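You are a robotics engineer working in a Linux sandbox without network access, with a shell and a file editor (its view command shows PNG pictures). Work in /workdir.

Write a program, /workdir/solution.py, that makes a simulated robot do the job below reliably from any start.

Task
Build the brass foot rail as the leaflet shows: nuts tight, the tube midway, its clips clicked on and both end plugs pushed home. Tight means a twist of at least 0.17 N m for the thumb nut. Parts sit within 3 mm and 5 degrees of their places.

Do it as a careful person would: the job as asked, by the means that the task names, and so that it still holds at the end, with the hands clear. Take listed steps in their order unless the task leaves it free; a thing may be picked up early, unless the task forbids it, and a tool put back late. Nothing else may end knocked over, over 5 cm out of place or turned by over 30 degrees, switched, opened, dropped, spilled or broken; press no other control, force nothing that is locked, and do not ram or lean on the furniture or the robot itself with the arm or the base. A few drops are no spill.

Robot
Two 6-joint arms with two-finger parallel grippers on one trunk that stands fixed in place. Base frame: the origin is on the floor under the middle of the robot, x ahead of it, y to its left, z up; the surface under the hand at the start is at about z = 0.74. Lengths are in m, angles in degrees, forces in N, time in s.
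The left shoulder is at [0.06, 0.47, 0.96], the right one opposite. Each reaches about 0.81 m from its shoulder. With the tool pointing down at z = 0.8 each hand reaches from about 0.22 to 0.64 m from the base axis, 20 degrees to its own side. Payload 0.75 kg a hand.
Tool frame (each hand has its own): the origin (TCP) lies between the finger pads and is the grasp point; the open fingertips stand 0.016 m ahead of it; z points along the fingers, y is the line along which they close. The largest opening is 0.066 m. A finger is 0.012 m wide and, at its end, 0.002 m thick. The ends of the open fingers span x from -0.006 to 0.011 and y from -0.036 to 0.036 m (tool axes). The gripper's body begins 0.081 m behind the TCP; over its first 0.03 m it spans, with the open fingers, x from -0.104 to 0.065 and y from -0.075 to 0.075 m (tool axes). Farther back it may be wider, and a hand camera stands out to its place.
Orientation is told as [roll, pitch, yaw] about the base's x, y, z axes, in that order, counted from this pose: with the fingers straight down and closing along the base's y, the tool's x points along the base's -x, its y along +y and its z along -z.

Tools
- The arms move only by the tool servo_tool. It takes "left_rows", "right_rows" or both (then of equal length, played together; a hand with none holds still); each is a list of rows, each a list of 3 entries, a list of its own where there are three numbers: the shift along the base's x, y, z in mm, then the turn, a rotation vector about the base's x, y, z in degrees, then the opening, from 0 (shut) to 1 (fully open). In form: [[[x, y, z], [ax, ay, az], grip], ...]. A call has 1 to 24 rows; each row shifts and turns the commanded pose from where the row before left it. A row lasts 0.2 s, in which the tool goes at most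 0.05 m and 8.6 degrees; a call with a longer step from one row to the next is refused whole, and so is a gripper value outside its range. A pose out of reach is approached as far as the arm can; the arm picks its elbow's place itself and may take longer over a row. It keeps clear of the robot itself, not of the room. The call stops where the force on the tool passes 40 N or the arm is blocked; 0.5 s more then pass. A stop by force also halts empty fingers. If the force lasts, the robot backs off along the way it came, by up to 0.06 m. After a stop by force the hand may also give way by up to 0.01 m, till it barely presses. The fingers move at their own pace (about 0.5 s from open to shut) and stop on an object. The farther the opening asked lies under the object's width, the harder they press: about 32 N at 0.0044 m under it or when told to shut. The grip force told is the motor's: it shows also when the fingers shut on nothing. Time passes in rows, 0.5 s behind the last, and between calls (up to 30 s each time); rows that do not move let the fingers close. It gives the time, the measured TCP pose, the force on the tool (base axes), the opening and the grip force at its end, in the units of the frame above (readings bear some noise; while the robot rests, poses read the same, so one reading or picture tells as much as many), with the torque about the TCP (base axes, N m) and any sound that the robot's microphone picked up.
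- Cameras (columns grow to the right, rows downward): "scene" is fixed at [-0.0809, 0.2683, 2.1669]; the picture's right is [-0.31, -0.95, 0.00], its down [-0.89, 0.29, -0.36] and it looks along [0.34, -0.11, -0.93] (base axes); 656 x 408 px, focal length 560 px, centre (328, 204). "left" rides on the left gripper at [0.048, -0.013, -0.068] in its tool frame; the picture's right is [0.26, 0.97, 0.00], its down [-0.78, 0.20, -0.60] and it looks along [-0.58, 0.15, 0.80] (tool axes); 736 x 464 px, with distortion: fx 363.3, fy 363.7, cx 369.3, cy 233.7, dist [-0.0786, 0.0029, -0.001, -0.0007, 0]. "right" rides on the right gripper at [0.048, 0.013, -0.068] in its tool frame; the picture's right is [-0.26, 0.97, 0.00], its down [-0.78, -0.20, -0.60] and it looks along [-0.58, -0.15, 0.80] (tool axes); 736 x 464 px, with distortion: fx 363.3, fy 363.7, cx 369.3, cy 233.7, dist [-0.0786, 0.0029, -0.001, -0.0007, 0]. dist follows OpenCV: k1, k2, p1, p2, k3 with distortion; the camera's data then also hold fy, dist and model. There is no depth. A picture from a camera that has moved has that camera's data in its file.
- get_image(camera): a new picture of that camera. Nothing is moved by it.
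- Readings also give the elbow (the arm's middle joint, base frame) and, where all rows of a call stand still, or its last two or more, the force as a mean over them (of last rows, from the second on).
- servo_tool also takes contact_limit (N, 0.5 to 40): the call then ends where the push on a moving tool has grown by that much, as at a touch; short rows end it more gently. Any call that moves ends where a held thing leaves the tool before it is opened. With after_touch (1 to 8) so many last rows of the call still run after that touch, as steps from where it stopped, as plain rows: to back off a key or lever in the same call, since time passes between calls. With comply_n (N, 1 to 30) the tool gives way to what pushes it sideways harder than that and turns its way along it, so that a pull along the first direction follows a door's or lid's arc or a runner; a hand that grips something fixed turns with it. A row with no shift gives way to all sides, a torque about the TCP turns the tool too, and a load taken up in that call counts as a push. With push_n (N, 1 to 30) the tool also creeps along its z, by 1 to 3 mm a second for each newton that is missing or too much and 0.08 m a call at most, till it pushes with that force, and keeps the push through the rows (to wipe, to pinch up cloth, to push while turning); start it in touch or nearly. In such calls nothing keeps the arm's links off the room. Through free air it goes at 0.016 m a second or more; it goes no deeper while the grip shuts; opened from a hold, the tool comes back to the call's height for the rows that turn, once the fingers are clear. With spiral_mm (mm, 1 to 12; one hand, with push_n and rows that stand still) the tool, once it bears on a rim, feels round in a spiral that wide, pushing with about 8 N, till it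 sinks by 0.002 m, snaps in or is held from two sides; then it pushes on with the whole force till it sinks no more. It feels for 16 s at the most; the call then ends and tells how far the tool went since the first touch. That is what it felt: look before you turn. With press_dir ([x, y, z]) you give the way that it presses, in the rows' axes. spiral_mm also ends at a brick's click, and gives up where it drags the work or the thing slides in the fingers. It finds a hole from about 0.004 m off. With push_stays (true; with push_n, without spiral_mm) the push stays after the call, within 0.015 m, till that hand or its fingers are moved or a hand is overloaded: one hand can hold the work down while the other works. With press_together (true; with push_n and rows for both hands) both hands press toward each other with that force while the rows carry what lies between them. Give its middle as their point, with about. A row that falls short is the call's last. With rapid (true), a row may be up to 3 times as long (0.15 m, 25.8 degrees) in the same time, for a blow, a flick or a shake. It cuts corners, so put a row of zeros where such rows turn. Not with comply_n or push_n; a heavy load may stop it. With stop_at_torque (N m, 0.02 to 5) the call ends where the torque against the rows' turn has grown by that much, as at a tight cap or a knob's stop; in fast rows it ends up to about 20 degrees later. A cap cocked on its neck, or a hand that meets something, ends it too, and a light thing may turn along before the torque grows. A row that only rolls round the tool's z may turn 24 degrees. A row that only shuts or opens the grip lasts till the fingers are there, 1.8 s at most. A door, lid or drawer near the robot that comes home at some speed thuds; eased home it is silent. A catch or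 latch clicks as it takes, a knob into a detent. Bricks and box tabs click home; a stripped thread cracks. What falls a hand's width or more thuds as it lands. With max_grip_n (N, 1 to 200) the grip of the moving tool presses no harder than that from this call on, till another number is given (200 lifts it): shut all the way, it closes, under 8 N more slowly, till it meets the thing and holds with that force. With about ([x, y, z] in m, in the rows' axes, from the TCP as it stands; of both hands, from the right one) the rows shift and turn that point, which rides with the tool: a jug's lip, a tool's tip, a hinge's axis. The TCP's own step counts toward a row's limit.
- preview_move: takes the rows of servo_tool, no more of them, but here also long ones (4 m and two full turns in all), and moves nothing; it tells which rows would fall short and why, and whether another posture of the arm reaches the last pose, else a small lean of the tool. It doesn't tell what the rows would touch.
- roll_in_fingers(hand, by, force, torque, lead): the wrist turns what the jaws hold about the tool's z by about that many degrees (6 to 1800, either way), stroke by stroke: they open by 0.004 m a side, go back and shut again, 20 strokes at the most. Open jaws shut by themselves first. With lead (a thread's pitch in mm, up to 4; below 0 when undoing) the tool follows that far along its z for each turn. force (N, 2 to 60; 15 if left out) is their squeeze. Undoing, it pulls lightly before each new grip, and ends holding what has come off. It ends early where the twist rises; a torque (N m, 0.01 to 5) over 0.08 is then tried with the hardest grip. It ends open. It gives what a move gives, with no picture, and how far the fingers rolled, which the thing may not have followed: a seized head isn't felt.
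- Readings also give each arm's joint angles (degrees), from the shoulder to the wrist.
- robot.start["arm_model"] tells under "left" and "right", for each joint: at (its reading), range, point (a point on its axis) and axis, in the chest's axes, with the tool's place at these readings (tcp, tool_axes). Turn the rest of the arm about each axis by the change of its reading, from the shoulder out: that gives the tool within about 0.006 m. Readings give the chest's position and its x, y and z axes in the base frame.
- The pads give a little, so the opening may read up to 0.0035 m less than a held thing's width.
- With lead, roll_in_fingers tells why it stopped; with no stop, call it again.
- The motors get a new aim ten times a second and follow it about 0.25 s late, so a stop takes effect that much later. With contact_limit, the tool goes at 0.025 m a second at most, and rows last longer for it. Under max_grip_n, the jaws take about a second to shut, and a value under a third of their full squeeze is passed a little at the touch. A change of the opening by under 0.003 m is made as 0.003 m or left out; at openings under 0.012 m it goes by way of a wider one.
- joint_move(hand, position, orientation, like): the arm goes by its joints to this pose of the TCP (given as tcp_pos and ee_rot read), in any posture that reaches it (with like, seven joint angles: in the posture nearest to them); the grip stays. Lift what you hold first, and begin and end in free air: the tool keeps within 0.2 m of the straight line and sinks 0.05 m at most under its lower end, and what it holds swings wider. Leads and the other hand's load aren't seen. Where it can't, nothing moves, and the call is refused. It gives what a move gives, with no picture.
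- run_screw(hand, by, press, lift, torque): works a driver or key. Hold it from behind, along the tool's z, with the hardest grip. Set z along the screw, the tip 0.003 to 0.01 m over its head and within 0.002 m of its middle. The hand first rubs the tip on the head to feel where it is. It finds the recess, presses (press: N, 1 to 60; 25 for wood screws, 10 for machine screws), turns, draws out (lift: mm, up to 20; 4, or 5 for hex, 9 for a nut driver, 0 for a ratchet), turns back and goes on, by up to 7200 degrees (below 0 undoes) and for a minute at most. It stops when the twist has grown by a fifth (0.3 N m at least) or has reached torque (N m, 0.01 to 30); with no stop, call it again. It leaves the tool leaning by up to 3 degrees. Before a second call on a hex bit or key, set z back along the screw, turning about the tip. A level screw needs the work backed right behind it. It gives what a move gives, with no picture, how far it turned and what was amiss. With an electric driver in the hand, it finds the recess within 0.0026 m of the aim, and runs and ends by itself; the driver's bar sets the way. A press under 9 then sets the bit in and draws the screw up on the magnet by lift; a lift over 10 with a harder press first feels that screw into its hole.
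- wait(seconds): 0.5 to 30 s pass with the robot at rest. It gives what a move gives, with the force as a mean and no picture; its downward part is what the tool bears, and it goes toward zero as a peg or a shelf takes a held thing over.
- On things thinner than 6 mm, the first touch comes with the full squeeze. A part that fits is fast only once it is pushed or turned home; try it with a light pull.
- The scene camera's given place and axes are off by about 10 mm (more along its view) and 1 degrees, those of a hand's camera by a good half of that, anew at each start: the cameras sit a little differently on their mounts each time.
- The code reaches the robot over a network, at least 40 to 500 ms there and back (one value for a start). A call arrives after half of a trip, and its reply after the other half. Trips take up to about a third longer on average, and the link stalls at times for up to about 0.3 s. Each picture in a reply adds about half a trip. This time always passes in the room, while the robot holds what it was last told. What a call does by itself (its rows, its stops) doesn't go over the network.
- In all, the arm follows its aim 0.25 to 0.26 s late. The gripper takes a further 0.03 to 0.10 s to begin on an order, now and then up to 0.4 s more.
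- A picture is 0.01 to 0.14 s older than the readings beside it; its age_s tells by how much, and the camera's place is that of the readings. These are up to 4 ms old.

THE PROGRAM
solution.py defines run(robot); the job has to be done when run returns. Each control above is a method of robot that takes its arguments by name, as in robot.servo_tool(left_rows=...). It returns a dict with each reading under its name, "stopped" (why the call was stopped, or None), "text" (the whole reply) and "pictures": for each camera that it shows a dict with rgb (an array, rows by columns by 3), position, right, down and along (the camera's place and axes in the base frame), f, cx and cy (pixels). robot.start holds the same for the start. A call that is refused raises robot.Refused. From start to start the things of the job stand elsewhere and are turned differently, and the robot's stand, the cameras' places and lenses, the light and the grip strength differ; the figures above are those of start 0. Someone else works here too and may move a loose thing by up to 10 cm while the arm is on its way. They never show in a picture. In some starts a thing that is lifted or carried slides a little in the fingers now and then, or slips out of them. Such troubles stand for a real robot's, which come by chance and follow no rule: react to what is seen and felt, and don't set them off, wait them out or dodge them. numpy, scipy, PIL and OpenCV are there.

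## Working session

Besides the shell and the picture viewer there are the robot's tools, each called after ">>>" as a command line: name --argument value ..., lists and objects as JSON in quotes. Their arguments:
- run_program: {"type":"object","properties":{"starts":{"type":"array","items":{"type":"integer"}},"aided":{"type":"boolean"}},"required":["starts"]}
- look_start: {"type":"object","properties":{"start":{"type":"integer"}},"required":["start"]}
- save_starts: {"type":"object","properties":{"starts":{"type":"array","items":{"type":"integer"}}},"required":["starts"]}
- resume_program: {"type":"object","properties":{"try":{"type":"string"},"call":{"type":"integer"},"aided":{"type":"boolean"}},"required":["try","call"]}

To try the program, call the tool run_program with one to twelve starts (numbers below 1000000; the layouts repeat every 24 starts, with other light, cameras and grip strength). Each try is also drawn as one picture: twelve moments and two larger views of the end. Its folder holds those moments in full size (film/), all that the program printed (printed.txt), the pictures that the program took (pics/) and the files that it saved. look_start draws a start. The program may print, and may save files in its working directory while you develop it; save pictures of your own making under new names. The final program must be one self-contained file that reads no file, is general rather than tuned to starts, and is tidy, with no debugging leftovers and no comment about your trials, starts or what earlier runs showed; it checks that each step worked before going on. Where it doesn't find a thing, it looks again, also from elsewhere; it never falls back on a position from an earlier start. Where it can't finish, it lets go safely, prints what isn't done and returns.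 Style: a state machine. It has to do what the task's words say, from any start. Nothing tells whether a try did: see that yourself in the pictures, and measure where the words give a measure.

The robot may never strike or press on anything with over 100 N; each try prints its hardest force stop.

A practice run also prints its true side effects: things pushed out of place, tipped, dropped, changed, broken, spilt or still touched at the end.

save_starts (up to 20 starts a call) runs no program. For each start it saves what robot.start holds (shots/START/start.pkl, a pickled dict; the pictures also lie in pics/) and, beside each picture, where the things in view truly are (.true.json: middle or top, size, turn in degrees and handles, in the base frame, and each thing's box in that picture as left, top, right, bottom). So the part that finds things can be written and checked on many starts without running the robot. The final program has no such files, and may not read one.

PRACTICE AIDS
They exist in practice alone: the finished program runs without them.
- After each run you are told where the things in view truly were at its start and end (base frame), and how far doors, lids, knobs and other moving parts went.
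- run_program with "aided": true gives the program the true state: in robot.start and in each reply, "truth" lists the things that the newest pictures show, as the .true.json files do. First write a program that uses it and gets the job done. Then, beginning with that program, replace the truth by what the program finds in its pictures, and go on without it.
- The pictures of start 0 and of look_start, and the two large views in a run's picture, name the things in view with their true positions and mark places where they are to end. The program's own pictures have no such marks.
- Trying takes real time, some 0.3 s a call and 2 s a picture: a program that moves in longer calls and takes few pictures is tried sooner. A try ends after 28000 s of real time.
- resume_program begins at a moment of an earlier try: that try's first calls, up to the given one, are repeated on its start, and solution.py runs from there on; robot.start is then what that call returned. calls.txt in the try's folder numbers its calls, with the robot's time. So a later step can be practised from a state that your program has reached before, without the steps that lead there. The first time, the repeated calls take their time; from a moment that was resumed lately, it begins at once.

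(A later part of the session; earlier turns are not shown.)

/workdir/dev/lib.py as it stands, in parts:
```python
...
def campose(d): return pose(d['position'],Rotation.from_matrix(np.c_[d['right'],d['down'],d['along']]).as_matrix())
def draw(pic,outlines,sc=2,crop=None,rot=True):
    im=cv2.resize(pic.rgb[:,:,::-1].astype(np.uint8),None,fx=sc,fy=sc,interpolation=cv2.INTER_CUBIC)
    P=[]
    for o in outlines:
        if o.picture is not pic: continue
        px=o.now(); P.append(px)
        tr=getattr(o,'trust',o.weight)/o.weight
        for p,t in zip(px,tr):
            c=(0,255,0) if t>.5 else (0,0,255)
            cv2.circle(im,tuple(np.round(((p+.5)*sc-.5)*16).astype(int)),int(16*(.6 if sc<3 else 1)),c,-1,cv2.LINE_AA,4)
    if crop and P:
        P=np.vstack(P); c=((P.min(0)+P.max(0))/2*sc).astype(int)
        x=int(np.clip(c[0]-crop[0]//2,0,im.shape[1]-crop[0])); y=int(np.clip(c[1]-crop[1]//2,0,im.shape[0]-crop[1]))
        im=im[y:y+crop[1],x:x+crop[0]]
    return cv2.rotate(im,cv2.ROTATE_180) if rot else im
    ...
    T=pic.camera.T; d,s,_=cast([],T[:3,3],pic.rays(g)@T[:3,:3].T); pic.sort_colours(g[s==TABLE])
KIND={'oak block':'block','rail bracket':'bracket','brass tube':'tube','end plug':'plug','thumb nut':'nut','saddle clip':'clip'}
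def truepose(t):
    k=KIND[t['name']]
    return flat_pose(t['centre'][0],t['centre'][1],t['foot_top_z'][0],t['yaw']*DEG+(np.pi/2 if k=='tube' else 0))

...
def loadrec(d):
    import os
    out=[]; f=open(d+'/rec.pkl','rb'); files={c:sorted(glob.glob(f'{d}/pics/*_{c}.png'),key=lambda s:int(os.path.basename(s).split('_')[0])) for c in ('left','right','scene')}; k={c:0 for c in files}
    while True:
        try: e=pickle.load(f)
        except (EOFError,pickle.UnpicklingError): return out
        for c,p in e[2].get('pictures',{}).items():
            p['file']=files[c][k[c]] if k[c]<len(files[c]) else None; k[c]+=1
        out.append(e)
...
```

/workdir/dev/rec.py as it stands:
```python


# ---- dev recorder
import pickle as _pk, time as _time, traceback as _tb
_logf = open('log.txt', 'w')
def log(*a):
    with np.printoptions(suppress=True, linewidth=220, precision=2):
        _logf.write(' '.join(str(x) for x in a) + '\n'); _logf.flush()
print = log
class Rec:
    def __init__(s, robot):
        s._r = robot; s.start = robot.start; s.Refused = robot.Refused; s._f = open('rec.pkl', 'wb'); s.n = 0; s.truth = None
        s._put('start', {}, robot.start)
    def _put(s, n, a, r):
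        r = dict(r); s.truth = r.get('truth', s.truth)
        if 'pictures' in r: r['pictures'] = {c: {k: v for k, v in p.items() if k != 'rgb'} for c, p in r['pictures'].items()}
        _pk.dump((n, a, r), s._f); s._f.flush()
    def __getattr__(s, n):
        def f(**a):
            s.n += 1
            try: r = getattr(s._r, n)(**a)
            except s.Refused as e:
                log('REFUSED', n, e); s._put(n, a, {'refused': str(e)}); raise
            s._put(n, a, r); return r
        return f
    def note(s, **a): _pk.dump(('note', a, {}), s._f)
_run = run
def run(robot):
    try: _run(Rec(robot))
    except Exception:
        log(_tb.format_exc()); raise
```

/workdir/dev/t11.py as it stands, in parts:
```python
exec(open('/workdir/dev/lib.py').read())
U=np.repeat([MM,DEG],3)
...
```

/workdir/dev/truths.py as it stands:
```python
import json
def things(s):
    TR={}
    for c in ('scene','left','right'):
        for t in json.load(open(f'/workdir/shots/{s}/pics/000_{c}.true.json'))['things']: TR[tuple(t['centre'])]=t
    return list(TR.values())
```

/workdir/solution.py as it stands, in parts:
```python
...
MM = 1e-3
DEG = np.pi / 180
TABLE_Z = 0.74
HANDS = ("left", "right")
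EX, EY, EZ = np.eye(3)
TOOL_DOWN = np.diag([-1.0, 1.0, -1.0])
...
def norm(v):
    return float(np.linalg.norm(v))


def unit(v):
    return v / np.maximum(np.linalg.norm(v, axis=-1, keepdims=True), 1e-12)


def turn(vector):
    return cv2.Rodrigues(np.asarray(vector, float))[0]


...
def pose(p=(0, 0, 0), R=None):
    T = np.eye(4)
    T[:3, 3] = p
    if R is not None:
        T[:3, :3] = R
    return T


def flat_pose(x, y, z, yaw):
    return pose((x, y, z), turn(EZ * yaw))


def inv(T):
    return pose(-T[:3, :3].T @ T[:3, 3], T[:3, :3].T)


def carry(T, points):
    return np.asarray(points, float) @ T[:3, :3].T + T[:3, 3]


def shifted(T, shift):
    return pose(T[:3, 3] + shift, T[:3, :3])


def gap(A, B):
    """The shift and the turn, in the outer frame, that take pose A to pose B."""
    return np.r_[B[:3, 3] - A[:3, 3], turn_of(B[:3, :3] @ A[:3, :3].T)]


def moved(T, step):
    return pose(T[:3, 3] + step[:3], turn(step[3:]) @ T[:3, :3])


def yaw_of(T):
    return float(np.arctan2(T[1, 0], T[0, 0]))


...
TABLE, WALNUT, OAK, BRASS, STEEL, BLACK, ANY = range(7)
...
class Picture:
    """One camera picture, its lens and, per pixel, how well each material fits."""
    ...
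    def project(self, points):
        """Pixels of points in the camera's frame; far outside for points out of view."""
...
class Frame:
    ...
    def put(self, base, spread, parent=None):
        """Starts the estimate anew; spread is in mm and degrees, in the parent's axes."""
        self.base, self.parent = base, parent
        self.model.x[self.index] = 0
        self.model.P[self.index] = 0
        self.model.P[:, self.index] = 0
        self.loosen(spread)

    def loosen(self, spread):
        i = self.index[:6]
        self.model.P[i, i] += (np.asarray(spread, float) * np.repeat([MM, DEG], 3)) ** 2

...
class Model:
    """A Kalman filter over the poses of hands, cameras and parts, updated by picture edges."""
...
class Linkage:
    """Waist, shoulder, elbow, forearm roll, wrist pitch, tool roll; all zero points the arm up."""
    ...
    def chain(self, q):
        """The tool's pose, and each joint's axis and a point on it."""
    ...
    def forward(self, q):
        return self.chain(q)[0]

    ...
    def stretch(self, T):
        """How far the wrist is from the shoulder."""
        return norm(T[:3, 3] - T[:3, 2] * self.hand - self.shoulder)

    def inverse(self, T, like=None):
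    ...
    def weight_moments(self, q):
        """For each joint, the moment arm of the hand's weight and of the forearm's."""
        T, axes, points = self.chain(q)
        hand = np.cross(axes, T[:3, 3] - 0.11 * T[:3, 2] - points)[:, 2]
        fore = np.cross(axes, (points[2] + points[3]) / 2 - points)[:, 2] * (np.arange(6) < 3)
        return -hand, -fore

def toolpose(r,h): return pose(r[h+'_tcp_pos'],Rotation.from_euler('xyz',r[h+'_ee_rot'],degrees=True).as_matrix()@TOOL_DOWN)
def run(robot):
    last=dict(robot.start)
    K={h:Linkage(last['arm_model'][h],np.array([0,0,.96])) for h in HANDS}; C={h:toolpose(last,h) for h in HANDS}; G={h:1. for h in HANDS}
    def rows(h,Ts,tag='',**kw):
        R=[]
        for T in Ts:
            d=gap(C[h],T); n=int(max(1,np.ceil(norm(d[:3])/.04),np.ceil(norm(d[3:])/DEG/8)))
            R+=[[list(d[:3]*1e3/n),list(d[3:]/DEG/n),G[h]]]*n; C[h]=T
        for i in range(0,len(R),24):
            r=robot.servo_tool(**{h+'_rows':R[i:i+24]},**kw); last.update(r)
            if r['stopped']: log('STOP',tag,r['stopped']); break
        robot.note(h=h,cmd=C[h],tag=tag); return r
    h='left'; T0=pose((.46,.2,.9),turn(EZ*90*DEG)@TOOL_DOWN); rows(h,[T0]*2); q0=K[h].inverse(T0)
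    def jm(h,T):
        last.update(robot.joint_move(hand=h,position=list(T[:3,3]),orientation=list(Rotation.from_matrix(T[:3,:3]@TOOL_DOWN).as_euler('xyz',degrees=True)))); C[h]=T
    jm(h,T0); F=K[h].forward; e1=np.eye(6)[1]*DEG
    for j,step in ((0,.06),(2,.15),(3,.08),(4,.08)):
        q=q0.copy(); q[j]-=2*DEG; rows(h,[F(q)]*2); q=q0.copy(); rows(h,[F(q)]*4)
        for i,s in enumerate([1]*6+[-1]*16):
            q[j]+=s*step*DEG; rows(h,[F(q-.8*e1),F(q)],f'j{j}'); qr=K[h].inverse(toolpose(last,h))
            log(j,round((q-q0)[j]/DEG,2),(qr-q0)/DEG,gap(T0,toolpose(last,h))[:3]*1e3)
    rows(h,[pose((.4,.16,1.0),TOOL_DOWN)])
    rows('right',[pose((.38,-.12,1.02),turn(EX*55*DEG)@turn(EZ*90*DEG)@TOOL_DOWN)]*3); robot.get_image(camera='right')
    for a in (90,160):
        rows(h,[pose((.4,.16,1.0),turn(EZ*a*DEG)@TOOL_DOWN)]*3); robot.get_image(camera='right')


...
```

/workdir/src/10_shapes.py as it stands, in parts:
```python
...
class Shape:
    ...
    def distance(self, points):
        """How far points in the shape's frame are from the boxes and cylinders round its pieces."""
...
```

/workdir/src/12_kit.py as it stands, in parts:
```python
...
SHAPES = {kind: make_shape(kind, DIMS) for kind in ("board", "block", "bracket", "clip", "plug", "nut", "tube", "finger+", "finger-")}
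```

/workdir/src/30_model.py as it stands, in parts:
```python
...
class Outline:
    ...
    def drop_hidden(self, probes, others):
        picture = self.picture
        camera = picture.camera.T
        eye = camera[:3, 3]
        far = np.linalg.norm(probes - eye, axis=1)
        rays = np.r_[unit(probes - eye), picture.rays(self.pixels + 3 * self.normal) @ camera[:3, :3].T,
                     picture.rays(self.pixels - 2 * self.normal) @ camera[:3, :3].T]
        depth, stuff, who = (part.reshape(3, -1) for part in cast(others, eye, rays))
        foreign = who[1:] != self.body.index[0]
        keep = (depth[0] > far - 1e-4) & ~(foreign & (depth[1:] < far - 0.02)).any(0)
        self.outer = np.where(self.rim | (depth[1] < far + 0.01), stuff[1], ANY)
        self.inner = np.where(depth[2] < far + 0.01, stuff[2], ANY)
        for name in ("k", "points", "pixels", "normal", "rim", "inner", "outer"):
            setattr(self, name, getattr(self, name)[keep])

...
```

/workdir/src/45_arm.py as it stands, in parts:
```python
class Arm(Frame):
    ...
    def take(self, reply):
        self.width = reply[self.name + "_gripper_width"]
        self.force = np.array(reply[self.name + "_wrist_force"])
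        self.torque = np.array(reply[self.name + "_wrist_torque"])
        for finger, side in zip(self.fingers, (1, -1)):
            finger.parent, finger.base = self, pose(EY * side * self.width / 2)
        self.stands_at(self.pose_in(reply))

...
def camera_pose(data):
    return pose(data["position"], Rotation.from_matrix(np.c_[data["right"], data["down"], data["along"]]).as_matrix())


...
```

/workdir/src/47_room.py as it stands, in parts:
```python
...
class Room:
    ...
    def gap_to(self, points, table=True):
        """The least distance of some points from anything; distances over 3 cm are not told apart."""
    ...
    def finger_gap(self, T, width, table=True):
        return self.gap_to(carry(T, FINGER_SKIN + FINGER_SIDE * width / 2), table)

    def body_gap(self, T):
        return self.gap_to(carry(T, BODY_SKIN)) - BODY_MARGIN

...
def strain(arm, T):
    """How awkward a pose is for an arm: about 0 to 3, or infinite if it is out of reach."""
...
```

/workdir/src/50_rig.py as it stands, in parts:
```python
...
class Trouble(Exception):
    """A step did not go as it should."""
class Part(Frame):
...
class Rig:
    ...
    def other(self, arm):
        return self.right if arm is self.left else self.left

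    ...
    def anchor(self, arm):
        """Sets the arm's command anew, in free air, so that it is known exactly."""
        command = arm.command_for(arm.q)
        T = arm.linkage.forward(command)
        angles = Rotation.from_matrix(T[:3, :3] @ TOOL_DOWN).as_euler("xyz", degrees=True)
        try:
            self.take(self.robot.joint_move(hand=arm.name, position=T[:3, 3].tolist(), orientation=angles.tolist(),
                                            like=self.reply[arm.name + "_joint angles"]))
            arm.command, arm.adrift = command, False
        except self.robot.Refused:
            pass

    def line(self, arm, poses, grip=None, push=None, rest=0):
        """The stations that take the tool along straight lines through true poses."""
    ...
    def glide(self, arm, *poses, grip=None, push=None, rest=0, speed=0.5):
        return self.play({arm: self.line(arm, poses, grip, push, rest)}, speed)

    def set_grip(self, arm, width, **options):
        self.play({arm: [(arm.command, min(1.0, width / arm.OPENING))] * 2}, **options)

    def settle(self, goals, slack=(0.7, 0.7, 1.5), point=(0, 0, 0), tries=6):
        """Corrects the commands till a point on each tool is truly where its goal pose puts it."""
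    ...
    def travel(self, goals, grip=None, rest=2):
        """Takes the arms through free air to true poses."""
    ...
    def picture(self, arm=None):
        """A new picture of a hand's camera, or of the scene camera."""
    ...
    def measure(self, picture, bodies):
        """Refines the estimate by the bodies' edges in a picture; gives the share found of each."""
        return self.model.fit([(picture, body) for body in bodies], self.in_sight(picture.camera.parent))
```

```bash
cd /workdir; cat > src/55_plan.py <<'EOF'

# ---------------------------------------------------------------- choosing grasps

PAD = np.array([4.0, 0, 9]) * MM


class Hold:
    """A way to hold a part: the pads' place on it, the line of closing, and the tool's lean about that line."""

    def __init__(self, point, closing, width, lean, cost=0.0):
        R = np.c_[np.cross(closing, -EZ), closing, -EZ] @ turn(EY * lean * DEG)
        self.tool = pose(np.array(point) * MM - R @ PAD, R)
        self.point, self.lean, self.width = np.array(point) * MM, lean, width * MM
        self.opening = min(self.width + 0.018, Arm.OPENING)
        self.cost = cost + (lean / 45) ** 2 if abs(lean) < 60 else cost + 2


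def holds_for(kind, upright=True):
    leans = (0, 12, -12, 24, -24, 33, -33, 40, -40, 46, -46, -51) if upright else range(-180, 180, 15)
    places = {"block": [((x, 0, 10), EY, 50, abs(x) / 40) for x in (0, 20, -20, 40, -40)],
              "bracket": [((0, 0, 30.5), EX, 23.6, 0)],
              "clip": [((0, 0, 14), EY, 56, 0)],
              "plug": [((0, 0, 31), EY, 38, 0)],
              "nut": [((0, 0, 8.5), EY, 21.6, 0)]}[kind]
    return [Hold(point, closing, width, lean, cost) for point, closing, width, cost in places for lean in leans]


def likenesses(kind):
    """The turns that leave a part looking as it was."""
    return [pose(R=turn(EZ * a * DEG)) for a in range(0, 360, 15 if kind in ("plug", "nut") else 180)]


def backed(T, distance):
    return shifted(T, -T[:3, 2] * distance)


def crowding(room, poses, width):
    """A cost for the hand's nearness to things at these poses; infinite if it would touch."""
    fingers = min(room.finger_gap(T, width, table=False) for T in poses)
    body = min(room.body_gap(T) for T in poses)
    if fingers < 2 * MM or body < 0:
        return np.inf
    return 2 * max(1 - fingers / 0.008, 0) + max(1 - body / 0.012, 0)


def best_reach(arm, room, kind, T_part, hold, opening=None, rise=0.05):
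    """The cheapest tool pose, and its cost, by which an arm holds a part that has this pose."""
    options = []
    for like in likenesses(kind):
        T = T_part @ like @ hold.tool
        cost = strain(arm, T)
        if cost < np.inf and carry(T, FINGER_SKIN[:12])[:, 2].min() > TABLE_Z - MM:
            options.append((cost + 0.3 * (strain(arm, shifted(T, EZ * rise)) + strain(arm, backed(T, 0.055))), T))
    best = np.inf, None
    for cost, T in sorted(options, key=lambda option: option[0]):
        if cost >= best[0]:
            break
        sweep = [T, backed(T, 0.012), backed(T, 0.025), backed(T, 0.05), shifted(T, EZ * 0.02)]
        cost += crowding(room, sweep[:1], opening or hold.opening)
        if cost < best[0]:
            cost += crowding(room, sweep[1:], opening or hold.opening) / 2
            best = min(best, (cost, T), key=lambda option: option[0])
    return best


class Leg:
    """One carry: the arm, its hold, the tool's pose at the grasp, and where the part is put down, if not fitted."""

    def __init__(self, cost, arm, hold, grasp, rest=None):
        self.cost, self.arm, self.hold, self.grasp, self.rest = cost, arm, hold, grasp, rest


def plan_leg(rig, part, finish):
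    """The next carry of a part toward its place; finish(arm, hold) is the cost of fitting it so held."""
    room, kind = rig.room(part), part.kind
    upright = part.T[2, 2] > 0.9
    grasps, endings = [], []
    for arm in rig.arms:
        for hold in holds_for(kind, upright):
            cost, T = best_reach(arm, room, kind, part.T, hold)
            if cost < np.inf:
                grasps.append(Leg(cost + hold.cost, arm, hold, T))
    direct = [Leg(leg.cost + finish(leg.arm, leg.hold), leg.arm, leg.hold, leg.grasp) for leg in grasps]
    best = min(direct, key=lambda leg: leg.cost, default=None)
    if best is None or best.cost < 5:
        return best
    for arm in rig.arms:
        endings += [Leg(finish(arm, hold) + hold.cost, arm, hold, None) for hold in holds_for(kind)]
    grasps = sorted(grasps, key=lambda leg: leg.cost)[:8]
    endings = sorted((leg for leg in endings if leg.cost < np.inf), key=lambda leg: leg.cost)[:8]
    found = 0
    for rest in resting_places(rig, part, room, grasps[0].arm, endings[0].arm) if endings else ():
        least = [min(itertools.chain([(np.inf, None)], (
            (leg.cost + best_reach(leg.arm, room, kind, rest, leg.hold)[0], leg) for leg in legs)),
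            key=lambda option: option[0]) for legs in (grasps, endings)]
        cost, leg = 3 + least[0][0] + least[1][0], least[0][1]
        if cost < best.cost:
            best = Leg(cost, leg.arm, leg.hold, leg.grasp, rest)
        found += cost < np.inf
        if found >= 12:
            break
    return best if best.cost < np.inf else None


def resting_places(rig, part, room, giver, taker):
    """Free poses on the table or the board's middle, those first that both arms reach best."""
    spots = [np.array([x, y, TABLE_Z]) for x in np.arange(0.25, 0.66, 0.025) for y in np.arange(-0.45, 0.46, 0.03)]
    spots += [carry(rig.board.T, (0, y, 0.02)) for y in (-0.02, 0.02)]

    def awkwardness(spot):
        far = [norm((spot - arm.linkage.shoulder)[:2]) for arm in (giver, taker)]
        return sum(((d - 0.45) / 0.15) ** 2 for d in far) + 0.2 * norm(spot - part.p)

    hull = part.shape.hull * [1, 1, 0]
    for spot in sorted(spots, key=awkwardness)[:160]:
        for yaw in (0,) if part.kind in ("plug", "nut") else range(0, 180, 30):
            rest = flat_pose(*spot, yaw * DEG)
            points = carry(rest, hull)
            if points[:, 0].min() > 0.225 and room.gap_to(points + EZ * 0.012, table=False) > 0.0115:
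                yield rest

EOF
cat > src/60_carry.py <<'EOF'

# ---------------------------------------------------------------- picking up and putting down

def flattened(T, z):
    """The pose, lying level on a surface, that is nearest to T."""
    level = turn(np.cross(T[:3, 2], EZ)) @ T[:3, :3]
    return flat_pose(T[0, 3], T[1, 3], z, yaw_of(pose(R=level)))


def park_pose(arm):
    return pose((0.26, arm.side * 0.44, 1.04), turn(EZ * arm.side * 20 * DEG) @ TOOL_DOWN)


def make_way(rig, arm):
    """Takes an arm to its own side of the table."""
    if norm(arm.p - park_pose(arm)[:3, 3]) > 0.03:
        rig.travel({arm: park_pose(arm)}, rest=0)


def grasp(rig, part, leg):
    arm, hold = leg.arm, leg.hold
    make_way(rig, rig.other(arm))
    relation = inv(part.T) @ leg.grasp
    rig.travel({arm: backed(leg.grasp, 0.055)}, grip=1.0)
    part.loosen([1, 1, 0, 0, 0, 0 if part.kind in ("plug", "nut") else 1])
    found = rig.measure(rig.picture(arm), [part])[0]
    log('grasp', part.kind, arm.name, 'lean', hold.lean, hold.point / MM, 'found', found, 'shift', gap(leg.grasp, part.T @ relation) / U)
    T = part.T @ relation
    rig.glide(arm, backed(T, 0.022), grip=hold.opening / arm.OPENING)
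    rig.settle({arm: backed(T, 0.022)}, (1.5, 1.5, 2.5), tries=3)
    rig.glide(arm, shifted(T, EZ * MM), rest=1)
    rig.settle({arm: shifted(T, EZ * 0.5 * MM)}, (1, 1, 1), tries=4)
    log('  at', gap(T, arm.T) / U)
    rig.set_grip(arm, 0)
    log('  width', arm.width, gap(T, arm.T) / U)
    if abs(arm.width + 0.0015 - hold.width) > 0.005:
        rig.set_grip(arm, hold.opening)
        rig.glide(arm, backed(arm.T, 0.05))
        raise Trouble("the grasp missed")
    local = inv(relation)
    local[[0, 2], 3] = (inv(arm.T) @ part.T)[[0, 2], 3]
    part.put(local, [1.2, 0.5, 1.2, 1.5, 2.5, 1.0], arm)
    arm.held, arm.hold = part, hold
    rig.glide(arm, shifted(arm.T, EZ * 0.05), rest=2)


def check_hold(rig, arm, others=()):
    """Measures how the part sits in the fingers."""
    part = arm.held
    part.loosen([1.5, 0.2, 1.5, 0.7, 3, 0.7])
    before = part.local
    found = rig.measure(rig.picture(arm), [part, *others])
    log('  hold', np.round(found, 2), gap(before, part.local) / U, 'width', arm.width)
    return found[0]


def tool_for(arm, T_part):
    """The tool's pose that gives the held part this pose."""
    return T_part @ inv(arm.held.local)


def nearest_likeness(arm, T_part, like_tool):
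    """Of the equal poses of the held part, that for which the tool is turned most as in like_tool."""
    return min((T_part @ like for like in likenesses(arm.held.kind)),
               key=lambda T: norm(gap(tool_for(arm, T), like_tool)[3:]))


def release(rig, arm, T_part, spread, parent=None, width=None):
    part = arm.held
    rig.set_grip(arm, width or arm.hold.opening)
    arm.held = None
    part.put(T_part if parent is None else inv(parent.T) @ T_part, spread, parent)


def put_down(rig, arm, rest):
    part = arm.held
    planned = best_reach(arm, rig.room(), part.kind, rest, arm.hold)[1]
    rest = nearest_likeness(arm, rest, planned)
    above = shifted(tool_for(arm, rest), EZ * 0.03)
    rig.travel({arm: above})
    check_hold(rig, arm)
    T = tool_for(arm, rest)
    rig.settle({arm: shifted(T, EZ * 0.012)}, (2, 2, 2), tries=2)
    rig.glide(arm, T, push=-1.5 * EZ, rest=1, speed=0.15)
    log('put down', gap(rest, part.T) / U, arm.force)
    release(rig, arm, flattened(part.T, rest[2, 3]), [2, 2, 0.2, 0.1, 0.1, 2])
    rig.glide(arm, backed(arm.T, 0.06), rest=2)
    log('  seen', rig.measure(rig.picture(arm), [part]), gap(rest, part.T) / U)


def fetch(rig, part, finish):
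    """Carries the part till an arm holds it in a way that serves for fitting it."""
    for _ in range(4):
        t0 = time.process_time()
        leg = plan_leg(rig, part, finish)
        if leg is None:
            raise Trouble(f"no way to take the {part.kind}")
        log('plan', part.kind, leg.arm.name, round(leg.cost, 2), None if leg.rest is None else (leg.rest[:3, 3] * 1e3, yaw_of(leg.rest) / DEG), 'time', round(time.process_time() - t0, 1))
        grasp(rig, part, leg)
        if leg.rest is None:
            return leg.arm
        put_down(rig, leg.arm, leg.rest)
    raise Trouble(f"the {part.kind} could not be handed over")

EOF
cat > dev/aided.py <<'EOF'
import time
U = np.repeat([MM, DEG], 3)
KIND={'oak block':'block','rail bracket':'bracket','brass tube':'tube','end plug':'plug','thumb nut':'nut','saddle clip':'clip'}
def truepose(t):
    k=KIND[t['name']]
    return flat_pose(t['centre'][0],t['centre'][1],t['foot_top_z'][0],t['yaw']*DEG+(np.pi/2 if k=='tube' else 0))
def save_state(rig,name):
    import pickle
    r=rig.robot; rig.robot=None; rep=rig.reply; rig.reply={k:v for k,v in rep.items() if k!='pictures'}
    if hasattr(rig.model,'outlines'): del rig.model.outlines
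    def enc(o):
        if isinstance(o,Frame): return ('F',[id(f) for f in frames].index(id(o)))
        if isinstance(o,Shape): return ('S',[k for k,s in SHAPES.items() if s is o][0]) if any(s is o for s in SHAPES.values()) else ('O','Shape',enc(o.__dict__))
        if isinstance(o,Model): return ('M',)
        if isinstance(o,(list,tuple)): return ('L',type(o).__name__,[enc(i) for i in o])
        if isinstance(o,dict): return ('D',[(enc(k),enc(v)) for k,v in o.items()])
        if type(o).__name__ in ('Hold','Linkage'): return ('O',type(o).__name__,enc(o.__dict__))
        return ('V',o)
    frames=[rig.scene_camera]+rig.parts+rig.obstacles+[f for a in rig.arms for f in [a,a.camera]+a.fingers]
    pickle.dump(dict(x=rig.model.x,P=rig.model.P,frames=[(type(f).__name__,enc(f.__dict__)) for f in frames],rig=enc(rig.__dict__),call=r.n),open(f'state_{name}.pkl','wb'))
    rig.robot=r; log('SAVED',name,'call',r.n)
def load_state(robot,blob):
    import pickle,base64,zlib
    d=pickle.loads(zlib.decompress(base64.b85decode(blob))); M=Model(); M.x,M.P=d['x'],d['P']
    frames=[object.__new__(globals()[n]) for n,_ in d['frames']]
    def dec(e):
        if e[0]=='F': return frames[e[1]]
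        if e[0]=='S': return SHAPES[e[1]]
        if e[0]=='M': return M
        if e[0]=='L': return {'list':list,'tuple':tuple}[e[1]](dec(i) for i in e[2])
        if e[0]=='D': return {dec(k):dec(v) for k,v in e[1]}
        if e[0]=='O':
            o=object.__new__(globals()[e[1]]); o.__dict__.update(dec(e[2])); return o
        return e[1]
    for f,(_,e) in zip(frames,d['frames']): f.__dict__.update(dec(e))
    rig=object.__new__(Rig); rig.__dict__.update(dec(d['rig'])); rig.robot=robot; robot.n=d['call']
    return rig
def calibrate_fingers(rig,arm):
    for w in (.066,.04,.02):
        if w<.066: rig.set_grip(arm,w)
        f=rig.measure(rig.picture(arm),arm.fingers)
    log('mount',arm.name,np.round(f,2),rig.model.x[arm.camera.index]/U)
    rig.set_grip(arm,.066)
def aided_start(robot):
    rig=Rig(robot)
    for a in rig.arms: rig.anchor(a)
    rig.travel({a:pose((.3,a.side*.42,1.0),turn(EY*15*DEG)@TOOL_DOWN) for a in rig.arms})
    TR={tuple(t['centre']):t for t in robot.start['truth']}
    for a in rig.arms:
        calibrate_fingers(rig,a); TR.update({tuple(t['centre']):t for t in robot.truth})
    rig.picture(); TR.update({tuple(t['centre']):t for t in robot.truth})
    for t in TR.values():
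        if t['name'] in KIND:
            p=Part(rig.model,KIND[t['name']]); p.put(truepose(t),[.4,.4,.1,.05,.05,0 if p.kind in('nut','plug') else .4]); rig.parts.append(p)
    tube=[p for p in rig.parts if p.kind=='tube'][0]; tube.loosen([0,3,0,0,0,0])
    rig.board=b=Part(rig.model,'board'); b.put(flat_pose(tube.p[0]+.18,tube.p[1],TABLE_Z,np.pi/2),[3,6,.1,.02,.02,.3]); rig.parts.append(b)
    for a in rig.arms:
        for yaw,lean,dy in ((0,10,.16),(-70*a.side,20,.12),(60*a.side,-10,.2)):
            R=turn(EZ*yaw*DEG)@TOOL_DOWN@turn(EY*lean*DEG); ray=R@unit(a.mount[:3,:3]@[0,-.25,1]); T=pose(b.p+[0,a.side*dy,.02]-ray*.27-R@a.mount[:3,3],R)
            while a.linkage.stretch(T)>.58: T=shifted(T,unit(a.linkage.shoulder-T[:3,3])*.01)
            rig.travel({a:T}); pic=rig.picture(a); f=rig.measure(pic,[b])
            log('cal',a.name,np.round(f,2),rig.model.x[a.index[6:15]]/np.r_[[DEG]*6,[MM]*3],b.p*1e3)
        make_way(rig,a)
    return rig
def near(rig,kind,x,y): return min((p for p in rig.parts if p.kind==kind),key=lambda p:np.hypot(p.p[0]-x,p.p[1]-y))
def truth_of(rig,kind):
    return [(t['centre'],t['yaw'],t.get('tilt'),t['foot_top_z']) for t in rig.robot.truth if KIND.get(t['name'])==kind]
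EOF
cat > dev/e1.py <<'EOF'
def on_studs(rig,part,side,z):
    goal=lambda: rig.board.T@pose((side*.135,0,z))
    room=rig.room(part)
    finish=lambda arm,hold: best_reach(arm,room,part.kind,goal(),hold,hold.width+.012)[0]+hold.cost
    arm=fetch(rig,part,finish)
    planned=best_reach(arm,room,part.kind,goal(),arm.hold,arm.hold.width+.012)[1]
    like=inv(goal())@nearest_likeness(arm,goal(),planned)
    at=lambda h: tool_for(arm,rig.board.T@pose((side*.135,0,h))@like)
    rig.travel({arm:at(.085)}); check_hold(rig,arm,[rig.board])
    rig.glide(arm,at(.066),rest=2); check_hold(rig,arm,[rig.board])
    ok=rig.settle({arm:at(.063)},(.5,.5,1.5),point=part.local[:3,3]); log('settled',ok,gap(goal()@like,part.T)/U,arm.force)
    for h in (.054,.045,z,z):
        rig.glide(arm,at(h),push=-EZ*(2 if h>z else 4),speed=.15,rest=1); log('down',h,gap(goal()@like,part.T)/U,arm.force)
    check_hold(rig,arm,[rig.board]); log(truth_of(rig,part.kind))
    release(rig,arm,goal()@like,[.5,.5,.3,.1,.1,.3],rig.board,arm.hold.width+.012)
    rig.glide(arm,backed(arm.T,.06),rest=2); log('seen',rig.measure(rig.picture(arm),[part,rig.board]),gap(goal()@like,part.T)/U,truth_of(rig,part.kind))
def run(robot):
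    rig=aided_start(robot); save_state(rig,'a')
    blocks=sorted([p for p in rig.parts if p.kind=='block'],key=lambda p:p.p[1])
    on_studs(rig,blocks[0],-1,.02); save_state(rig,'b')
    on_studs(rig,blocks[1],1,.02); save_state(rig,'c')
    br=sorted([p for p in rig.parts if p.kind=='bracket'],key=lambda p:-p.p[0])
    on_studs(rig,br[0],-1,.038); save_state(rig,'d')
    on_studs(rig,br[1],1,.038); save_state(rig,'e')
EOF
cat > dev/build.py <<'EOF'
# build.py final | build.py [state=runs/.../state_x.pkl] exp.py ...
import sys,glob,zlib,base64
parts=[open(f).read() for f in sorted(glob.glob('/workdir/src/*.py'))]
if sys.argv[1:]!=['final']:
    parts.append(open('/workdir/dev/aided.py').read())
    for a in sys.argv[1:]:
        if a.startswith('state='): parts.append('STATE=%r\n'%base64.b85encode(zlib.compress(open(a[6:],'rb').read())))
        else: parts.append(open(a).read())
    parts.append(open('/workdir/dev/rec.py').read())
open('/workdir/solution.py','w').write(''.join(parts))
EOF
cat > dev/fake.py <<'EOF'
# a kinematic stand-in robot (no pictures) to catch crashes and time the planner
exec(open('/workdir/dev/lib.py').read()); exec(open('/workdir/dev/truths.py').read()); exec(open('/workdir/dev/aided.py').read())
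log=print
def fake_rig(s):
    class R: pass
    r=R(); r.start=pickle.load(open(f'/workdir/shots/{s}/start.pkl','rb')); rig=Rig(r)
    for t in things(s):
        if t['name'] in KIND:
            p=Part(rig.model,KIND[t['name']]); p.put(truepose(t),[0]*6); rig.parts.append(p)
    tube=[p for p in rig.parts if p.kind=='tube'][0]
    rig.board=b=Part(rig.model,'board'); b.put(flat_pose(tube.p[0]+.18,tube.p[1],TABLE_Z,np.pi/2),[0]*6); rig.parts.append(b)
    return rig
EOF
cat > dev/t12.py <<'EOF'
exec(open('/workdir/dev/fake.py').read())
for s in map(int,sys.argv[1:]):
    rig=fake_rig(s)
    for kind,z in (('block',.02),('bracket',.038)):
        P=sorted([p for p in rig.parts if p.kind==kind],key=lambda p:p.p[1])
        for part,side in zip(P,(-1,1)):
            goal=rig.board.T@pose((side*.135,0,z)); room=rig.room(part)
            finish=lambda arm,hold: best_reach(arm,room,part.kind,goal,hold,hold.width+.012)[0]+hold.cost
            out=''
            for i in range(3):
                t0=time.time(); leg=plan_leg(rig,part,finish)
                if leg is None: out+=' NONE'; break
                out+=f' | {leg.arm.name} lean {leg.hold.lean} x{leg.hold.point[0]*1e3:.0f} cost {leg.cost:.1f} t {time.time()-t0:.1f}'
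                if leg.rest is None: break
                out+=f' -> {(leg.rest[:3,3]*1e3).round()} {yaw_of(leg.rest)/DEG:.0f}'; part.put(leg.rest,[0]*6)
            print(s,kind,side,out); part.put(goal,[0]*6)
EOF
python3 dev/t12.py 9 10 18
```

```text
9 block -1  | left lean 0 x0 cost 7.3 t 1.2 -> [350.  60. 740.] 90 | right lean -12 x0 cost 3.1 t 0.3
9 block 1  | left lean 0 x0 cost 1.1 t 0.2
9 bracket -1  | right lean -12 x0 cost 0.2 t 0.0
9 bracket 1  | right lean 24 x0 cost 3.5 t 0.9 -> [350.  60. 740.] 90 | left lean 0 x0 cost 0.1 t 0.1
10 block -1  | left lean 0 x0 cost 7.0 t 0.7 -> [300.  -0. 740.] 150 | right lean 24 x0 cost 3.9 t 0.3
10 block 1  NONE
10 bracket -1  | right lean -24 x0 cost 0.7 t 0.0
10 bracket 1  | right lean 0 x0 cost 4.5 t 0.5 -> [275.  30. 740.] 120 | left lean 33 x0 cost 1.4 t 0.1
18 block -1  | left lean -12 x0 cost 4.3 t 2.6 -> [250. -90. 740.] 90 | right lean 0 x0 cost 1.1 t 0.4
18 block 1  NONE
18 bracket -1  NONE
18 bracket 1  | right lean 33 x0 cost 1.6 t 0.0
```

```bash
cd /workdir; python3 dev/build.py dev/e1.py
```

```text
(no output)
```

>>> run_program --starts '[9]' --aided true

```text
start 9: the program crashed; ended at 5 s after 4 calls; force stops 0; side effects: none; picture: runs/010_start9/film.png
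truly, at the start (base frame, m): oak block middle [0.392, 0.429, 0.749], turned 0.0 degrees; rail bracket middle [0.635, -0.364, 0.766], turned 103.0 degrees; oak block middle [0.372, 0.273, 0.749], turned -91.0 degrees; rail bracket middle [0.306, -0.294, 0.766], turned 120.0 degrees; brass tube middle [0.28, 0.02, 0.771], turned 180.0 degrees; end plug middle [0.499, -0.29, 0.762], turned -101.0 degrees; end plug middle [0.315, -0.42, 0.762], turned -88.0 degrees; thumb nut middle [0.229, 0.016, 0.746], turned -89.0 degrees; thumb nut middle [0.333, -0.052, 0.746], turned 180.0 degrees; thumb nut middle [0.386, -0.043, 0.746], turned -55.0 degrees; thumb nut middle [0.527, -0.344, 0.746], turned -105.0 degrees; saddle clip middle [0.449, 0.285, 0.757], turned -25.0 degrees; saddle clip middle [0.562, 0.336, 0.757], turned 148.0 degrees; leaflet middle [0.689, 0.015, 0.873], turned -94.0 degrees
truly, at the end (base frame, m): oak block middle [0.392, 0.429, 0.749], turned 0.0 degrees; rail bracket middle [0.635, -0.364, 0.766], turned 103.0 degrees; oak block middle [0.372, 0.273, 0.749], turned -91.0 degrees; rail bracket middle [0.306, -0.294, 0.766], turned 120.0 degrees; brass tube middle [0.28, 0.02, 0.771], turned 180.0 degrees; end plug middle [0.499, -0.29, 0.762], turned -101.0 degrees; end plug middle [0.315, -0.42, 0.762], turned -88.0 degrees; thumb nut middle [0.229, 0.016, 0.746], turned -89.0 degrees; thumb nut middle [0.333, -0.052, 0.746], turned 180.0 degrees; thumb nut middle [0.386, -0.043, 0.746], turned -55.0 degrees; thumb nut middle [0.527, -0.344, 0.746], turned -105.0 degrees; saddle clip middle [0.449, 0.285, 0.757], turned -25.0 degrees; saddle clip middle [0.562, 0.336, 0.757], turned 148.0 degrees
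Traceback (most recent call last):
  File "solution.py", line 1384, in run
    try: _run(Rec(robot))
         ~~~~^^^^^^^^^^^^
  File "solution.py", line 1349, in run
    rig=aided_start(robot); save_state(rig,'a')
  File "solution.py", line 1314, in aided_start
    calibrate_fingers(rig,a); TR.update({tuple(t['centre']):t for t in robot.truth})
    ~~~~~~~~~~~~~~~~~^^^^^^^
  File "solution.py", line 1305, in calibrate_fingers
    f=rig.measure(rig.picture(arm),arm.fingers)
                  ~~~~~~~~~~~^^^^^
  File "solution.py", line 1029, in picture
    seen = cast(self.in_sight(arm), T[:3, 3], picture.rays(grid) @ T[:3, :3].T)[1]
           ~~~~^^^^^^^^^^^^^^^^^^^^^^^^^^^^^^^^^^^^^^^^^^^^^^^^^^^^^^^^^^^^^^^^
  File "solution.py", line 462, in cast
    who = np.where(d < depth, body.index[0], who)
                              ~~~~~~~~~~^^^
IndexError: index 0 is out of bounds for axis 0 with size 0
```

```bash
cd /workdir; python3 - <<'EOF'
s=open('/workdir/src/30_model.py').read()
s=s.replace("foreign = who[1:] != self.body.index[0]","foreign = who[1:] != id(self.body)").replace("who = np.where(d < depth, body.index[0], who)","who = np.where(d < depth, id(body), who)")
open('/workdir/src/30_model.py','w').write(s)
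EOF
cat > dev/sim.py <<'EOF'
# crude stand-in robot: kinematics + flat rendering, only to catch crashes.  python3 dev/sim.py START
import sys,os,pickle,json,runpy,numpy as np,cv2
os.makedirs('/tmp/sim',exist_ok=True); os.chdir('/tmp/sim')
G=runpy.run_path('/workdir/solution.py'); globals().update({k:v for k,v in G.items() if not k.startswith('__')}); exec(open('/workdir/dev/truths.py').read())
COL={TABLE:(165,140,105),WALNUT:(100,80,78),OAK:(215,165,105),BRASS:(170,130,55),STEEL:(140,142,148),BLACK:(45,45,48),ANY:(50,40,30)}
class Sim:
    class Refused(Exception): pass
    def __init__(s,n):
        s.start=st=pickle.load(open(f'/workdir/shots/{n}/start.pkl','rb')); s.truth=st['truth']=things(n); s.t=0
        s.K={h:Linkage(st['arm_model'][h],np.array([0,0,.96])) for h in HANDS}
        s.T={h:pose(st[h+'_tcp_pos'],Rotation.from_euler('xyz',st[h+'_ee_rot'],degrees=True).as_matrix()@TOOL_DOWN) for h in HANDS}; s.C=dict(s.T); s.w={h:.066 for h in HANDS}; s.held={h:None for h in HANDS}
        s.mount={h:inv(s.T[h])@camera_pose(st['pictures'][h]) for h in HANDS}
        s.B=[[KIND[t['name']],truepose(t)] for t in s.truth if t['name'] in KIND]; tb=[b for b in s.B if b[0]=='tube'][0][1]
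        s.B.append(['board',flat_pose(tb[0,3]+.18,tb[1,3],.74,np.pi/2)])
    def reply(s):
        r={'stopped':None,'text':'','clock':s.t}
        for h in HANDS:
            r.update({h+'_tcp_pos':s.T[h][:3,3].tolist(),h+'_ee_rot':Rotation.from_matrix(s.T[h][:3,:3]@TOOL_DOWN).as_euler('xyz',degrees=True).tolist(),h+'_gripper_width':s.w[h],h+'_wrist_force':[0,0,0],h+'_wrist_torque':[0,0,0],h+'_joint angles':[0]*7,h+'_grasp_force':0})
        return r
    def follow(s,h):
        q=s.K[h].inverse(s.C[h]); s.T[h]=s.K[h].forward(q+(s.K[h].weight_moments(q)*[0,2,0,7,7,0]+[0,0,.8,0,-.15,0])*DEG-Arm.FRICTION*np.clip((q-s.K[h].inverse(s.T[h])+(s.K[h].weight_moments(q)*[0,2,0,7,7,0]+[0,0,.8,0,-.15,0])*DEG)/Arm.FRICTION,-1,1))
        if s.held[h]: s.held[h][0][1]=s.T[h]@s.held[h][1]
    def servo_tool(s,left_rows=None,right_rows=None,**k):
        for h,rows in zip(HANDS,(left_rows,right_rows)):
            assert rows is None or 1<=len(rows)<=24
            for d,a,g in rows or ():
                assert norm(d)<=50 and (norm(a)<=8.6 or norm(a)<=24 and norm(d)<1e-3) and 0<=g<=1,(d,a,g)
                s.C[h]=moved(s.C[h],np.r_[np.array(d)*MM,np.array(a)*DEG]); s.follow(h); w=g*.066
                if s.held[h] and w>s.w[h]+.001: s.held[h]=None
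                if not s.held[h]:
                    s.w[h]=w
                    for b in s.B[:-1]:
                        L=inv(s.T[h])@b[1]; P=carry(L,SHAPES[b[0]].points); P=P[(np.abs(P[:,0]-.004)<.04)&(np.abs(P[:,2]-.004)<.02)&(np.abs(P[:,1])<.034)]
                        if len(P) and SHAPES[b[0]].distance(carry(inv(L),[PAD]))[0]<.01 and np.ptp(P[:,1])>w: s.held[h]=(b,L); s.w[h]=np.ptp(P[:,1])-.0015; break
        s.t+=.6+.2*len(left_rows or right_rows); return s.reply()
    def joint_move(s,hand,position,orientation,like=None):
        s.C[hand]=pose(position,Rotation.from_euler('xyz',orientation,degrees=True).as_matrix()@TOOL_DOWN); s.follow(hand); s.t+=1; return s.reply()
    def wait(s,seconds): s.t+=seconds; return s.reply()
    def roll_in_fingers(s,**k): return s.reply()
    def get_image(s,camera):
        d=dict(s.start['pictures'][camera]); T=camera_pose(d) if camera=='scene' else s.T[camera]@s.mount[camera]; pic=Picture(d,None)
        im=np.zeros(d['rgb'].shape,np.uint8); im[:]=COL[TABLE]; L=unit(np.array([.3,.4,.8]))
        bodies=sorted(s.B,key=lambda b:(b[0]!='board',b[1][2,3]))+([] if camera=='scene' else [[k,s.T[camera]@pose(EY*sg*s.w[camera]/2)] for k,sg in(('finger+',1),('finger-',-1))])
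        for k,B in bodies:
            S=SHAPES[k]; P=carry(inv(T)@B,S.triangles.reshape(-1,3)); px=pic.project(P).clip(-3000,3000).reshape(-1,3,2); P=P.reshape(-1,3,3); n=unit(np.cross(P[:,1]-P[:,0],P[:,2]-P[:,0]))
            for i in np.argsort(-P[:,:,2].mean(1)-9*(np.arange(len(P))<12)):
                if n[i]@P[i,0]<0 and P[i,:,2].min()>.004: cv2.fillConvexPoly(im,np.round(px[i]*16).astype(np.int32),(np.array(COL[S.stuff[i]])*(.75+.3*(T[:3,:3]@n[i])@L)).tolist(),cv2.LINE_8,4)
        d.update(rgb=cv2.GaussianBlur(im,(0,0),.8),position=T[:3,3],right=T[:3,0],down=T[:3,1],along=T[:3,2]); s.t+=.2
        return {'pictures':{camera:d},'truth':s.truth}
sim=Sim(int(sys.argv[1])); G['run'](sim); sys.stdout.write(f'sim time {sim.t:.0f}\n')
EOF
python3 dev/build.py dev/e1.py; time python3 dev/sim.py 9; cut -c1-200 /tmp/sim/log.txt | head -50
```

```text
sim time 188
mount left [0.74 0.52] [ 0.33 -0.15 -0.73 -0.02 -0.09 -0.04]
mount right [0.73 0.82] [ 0.32  0.03 -0.78 -0.04 -0.05 -0.  ]
cal left [0.65] [ 0.76 -0.12 -0.01 -1.58 -0.02  1.75 -0.22  2.19  0.06] [460.04  16.84 740.  ]
cal left [0.6] [ 0.06 -0.42  0.19 -0.23  0.67  0.47  3.34  0.67 -3.54] [459.39  19.04 740.  ]
cal left [0.04] [-0.13 -0.38 -0.01 -0.15  0.65  0.24  3.33  1.22 -3.6 ] [459.39  18.24 740.  ]
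cal right [0.63] [-0.61 -0.19 -0.04  1.13  0.2  -1.4  -0.94 -2.13  0.17] [459.63  20.01 740.  ]
cal right [0.63] [ 0.43 -0.31 -0.23  0.47  0.95  0.17  4.9  -3.26 -3.61] [458.66  20.63 740.01]
cal right [0.03] [ 0.39 -0.29 -0.25  0.36  0.95  0.11  4.52 -2.95 -3.72] [458.71  20.4  740.01]
SAVED a call 30
plan block left 7.29 (array([350.,  60., 740.]), 90.0) time 1.3
grasp block left lean 0 [ 0.  0. 10.] found 0.8074893469071576 shift [-0.13 -0.12 -0.01 -0.02  0.   -0.36]
  at [ 0.11  0.21  0.95 -0.01  0.01  0.04]
  width 0.04856365272517163 [ 0.11  0.21  0.94 -0.01  0.01  0.04]
  hold [0.69] [-0.8   0.35  1.3   0.72 -2.08  0.37] width 0.04856365272517163
put down [-0.78  0.61 -1.65  0.15  0.15 -0.06] [0 0 0]
  seen [0.8561783871645064] [-0.96  2.2  -0.    0.01  0.   -0.09]
plan block right 4.81 None time 0.3
grasp block right lean 0 [20.  0. 10.] found 0.85480915015909 shift [-0.49  0.19 -0.02  0.01 -0.01  1.48]
  at [-0.17  0.05  0.96 -0.01  0.    0.02]
  width 0.049238015052515405 [-0.18  0.05  0.96 -0.01  0.    0.02]
  hold [0.73 0.43] [ 0.75  1.62 -1.8   0.14  1.93  0.47] width 0.049238015052515405
  hold [0.73 0.47] [ 0.01  0.03 -0.04 -0.13  0.04 -0.  ] width 0.049238015052515405
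settled True [ 0.05 -0.07 42.96 -0.03 -0.01  0.08] [0 0 0]
down 0.054 [-1.09 -1.09 31.14 -0.29  0.26  0.08] [0 0 0]
down 0.045 [-1.15 -1.1  22.16 -0.3   0.25  0.07] [0 0 0]
down 0.02 [-2.67 -2.25 -5.6  -0.57  0.53  0.04] [0 0 0]
down 0.02 [-2.64 -2.24 -5.59 -0.57  0.53  0.04] [0 0 0]
  hold [0.74 0.33] [ 0.02 -0.    0.03  0.07 -0.03  0.02] width 0.049238015052515405
[([0.392, 0.429, 0.749], 0.0, 0, [0.74, 0.759]), ([0.372, 0.273, 0.749], -91.0, 0, [0.74, 0.759])]
seen [0.7231259390229662, 0.39807517136050596] [-3.31 -0.55 -2.08 -0.07  0.01  0.19] [([0.392, 0.429, 0.749], 0.0, 0, [0.74, 0.759]), ([0.372, 0.273, 0.749], -91.0, 0, [0.74, 0.759])]
SAVED b call 63
plan block left 1.06 None time 0.3
grasp block left lean 0 [ 0.  0. 10.] found 0.8508358593687219 shift [ 0.3   0.58 -0.03 -0.01 -0.01 -0.39]
  at [-0.02 -0.16  0.93 -0.03 -0.   -0.02]
  width 0.04863417627947843 [-0.02 -0.15  0.91 -0.03 -0.   -0.02]
  hold [0.72 0.42] [-1.45  0.36  1.54  0.5  -1.03  0.1 ] width 0.04863417627947843
  hold [0.72 0.47] [-0.16  0.01  0.03 -0.03  0.04 -0.  ] width 0.04863417627947843
settled True [ 0.04 -0.04 42.99 -0.05  0.03  0.07] [0 0 0]
down 0.054 [-1.15  0.86 31.39  0.18  0.3   0.  ] [0 0 0]
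down 0.045 [-1.22  0.85 22.41  0.18  0.3   0.  ] [0 0 0]
down 0.02 [-2.82  1.66 -5.1   0.36  0.6   0.01] [0 0 0]
down 0.02 [-2.76  1.64 -5.07  0.36  0.59 -0.  ] [0 0 0]
  hold [0.73 0.29] [ 0.17 -0.01  0.    0.02 -0.06  0.04] width 0.04863417627947843
[([0.392, 0.429, 0.749], 0.0, 0, [0.74, 0.759]), ([0.372, 0.273, 0.749], -91.0, 0, [0.74, 0.759])]
seen [0.85354276546282, 0.29945446735455605] [-0.91  1.14 -0.75  0.06  0.01 -0.22] [([0.392, 0.429, 0.749], 0.0, 0, [0.74, 0.759]), ([0.372, 0.273, 0.749], -91.0, 0, [0.74, 0.759])]
SAVED c call 83
plan bracket right 0.18 None time 0.0
grasp bracket right lean -12 [ 0.   0.  30.5] found 0.5971622877407914 shift [ 0.15  1.86  0.02  0.03  0.02 -0.36]
  at [-0.06  0.07  0.99  0.04  0.03 -0.  ]
  width 0.022420103896819456 [-0.06  0.08  1.02  0.05  0.03 -0.  ]
real	0m11.615s
user	0m17.229s
sys	0m0.223s
```

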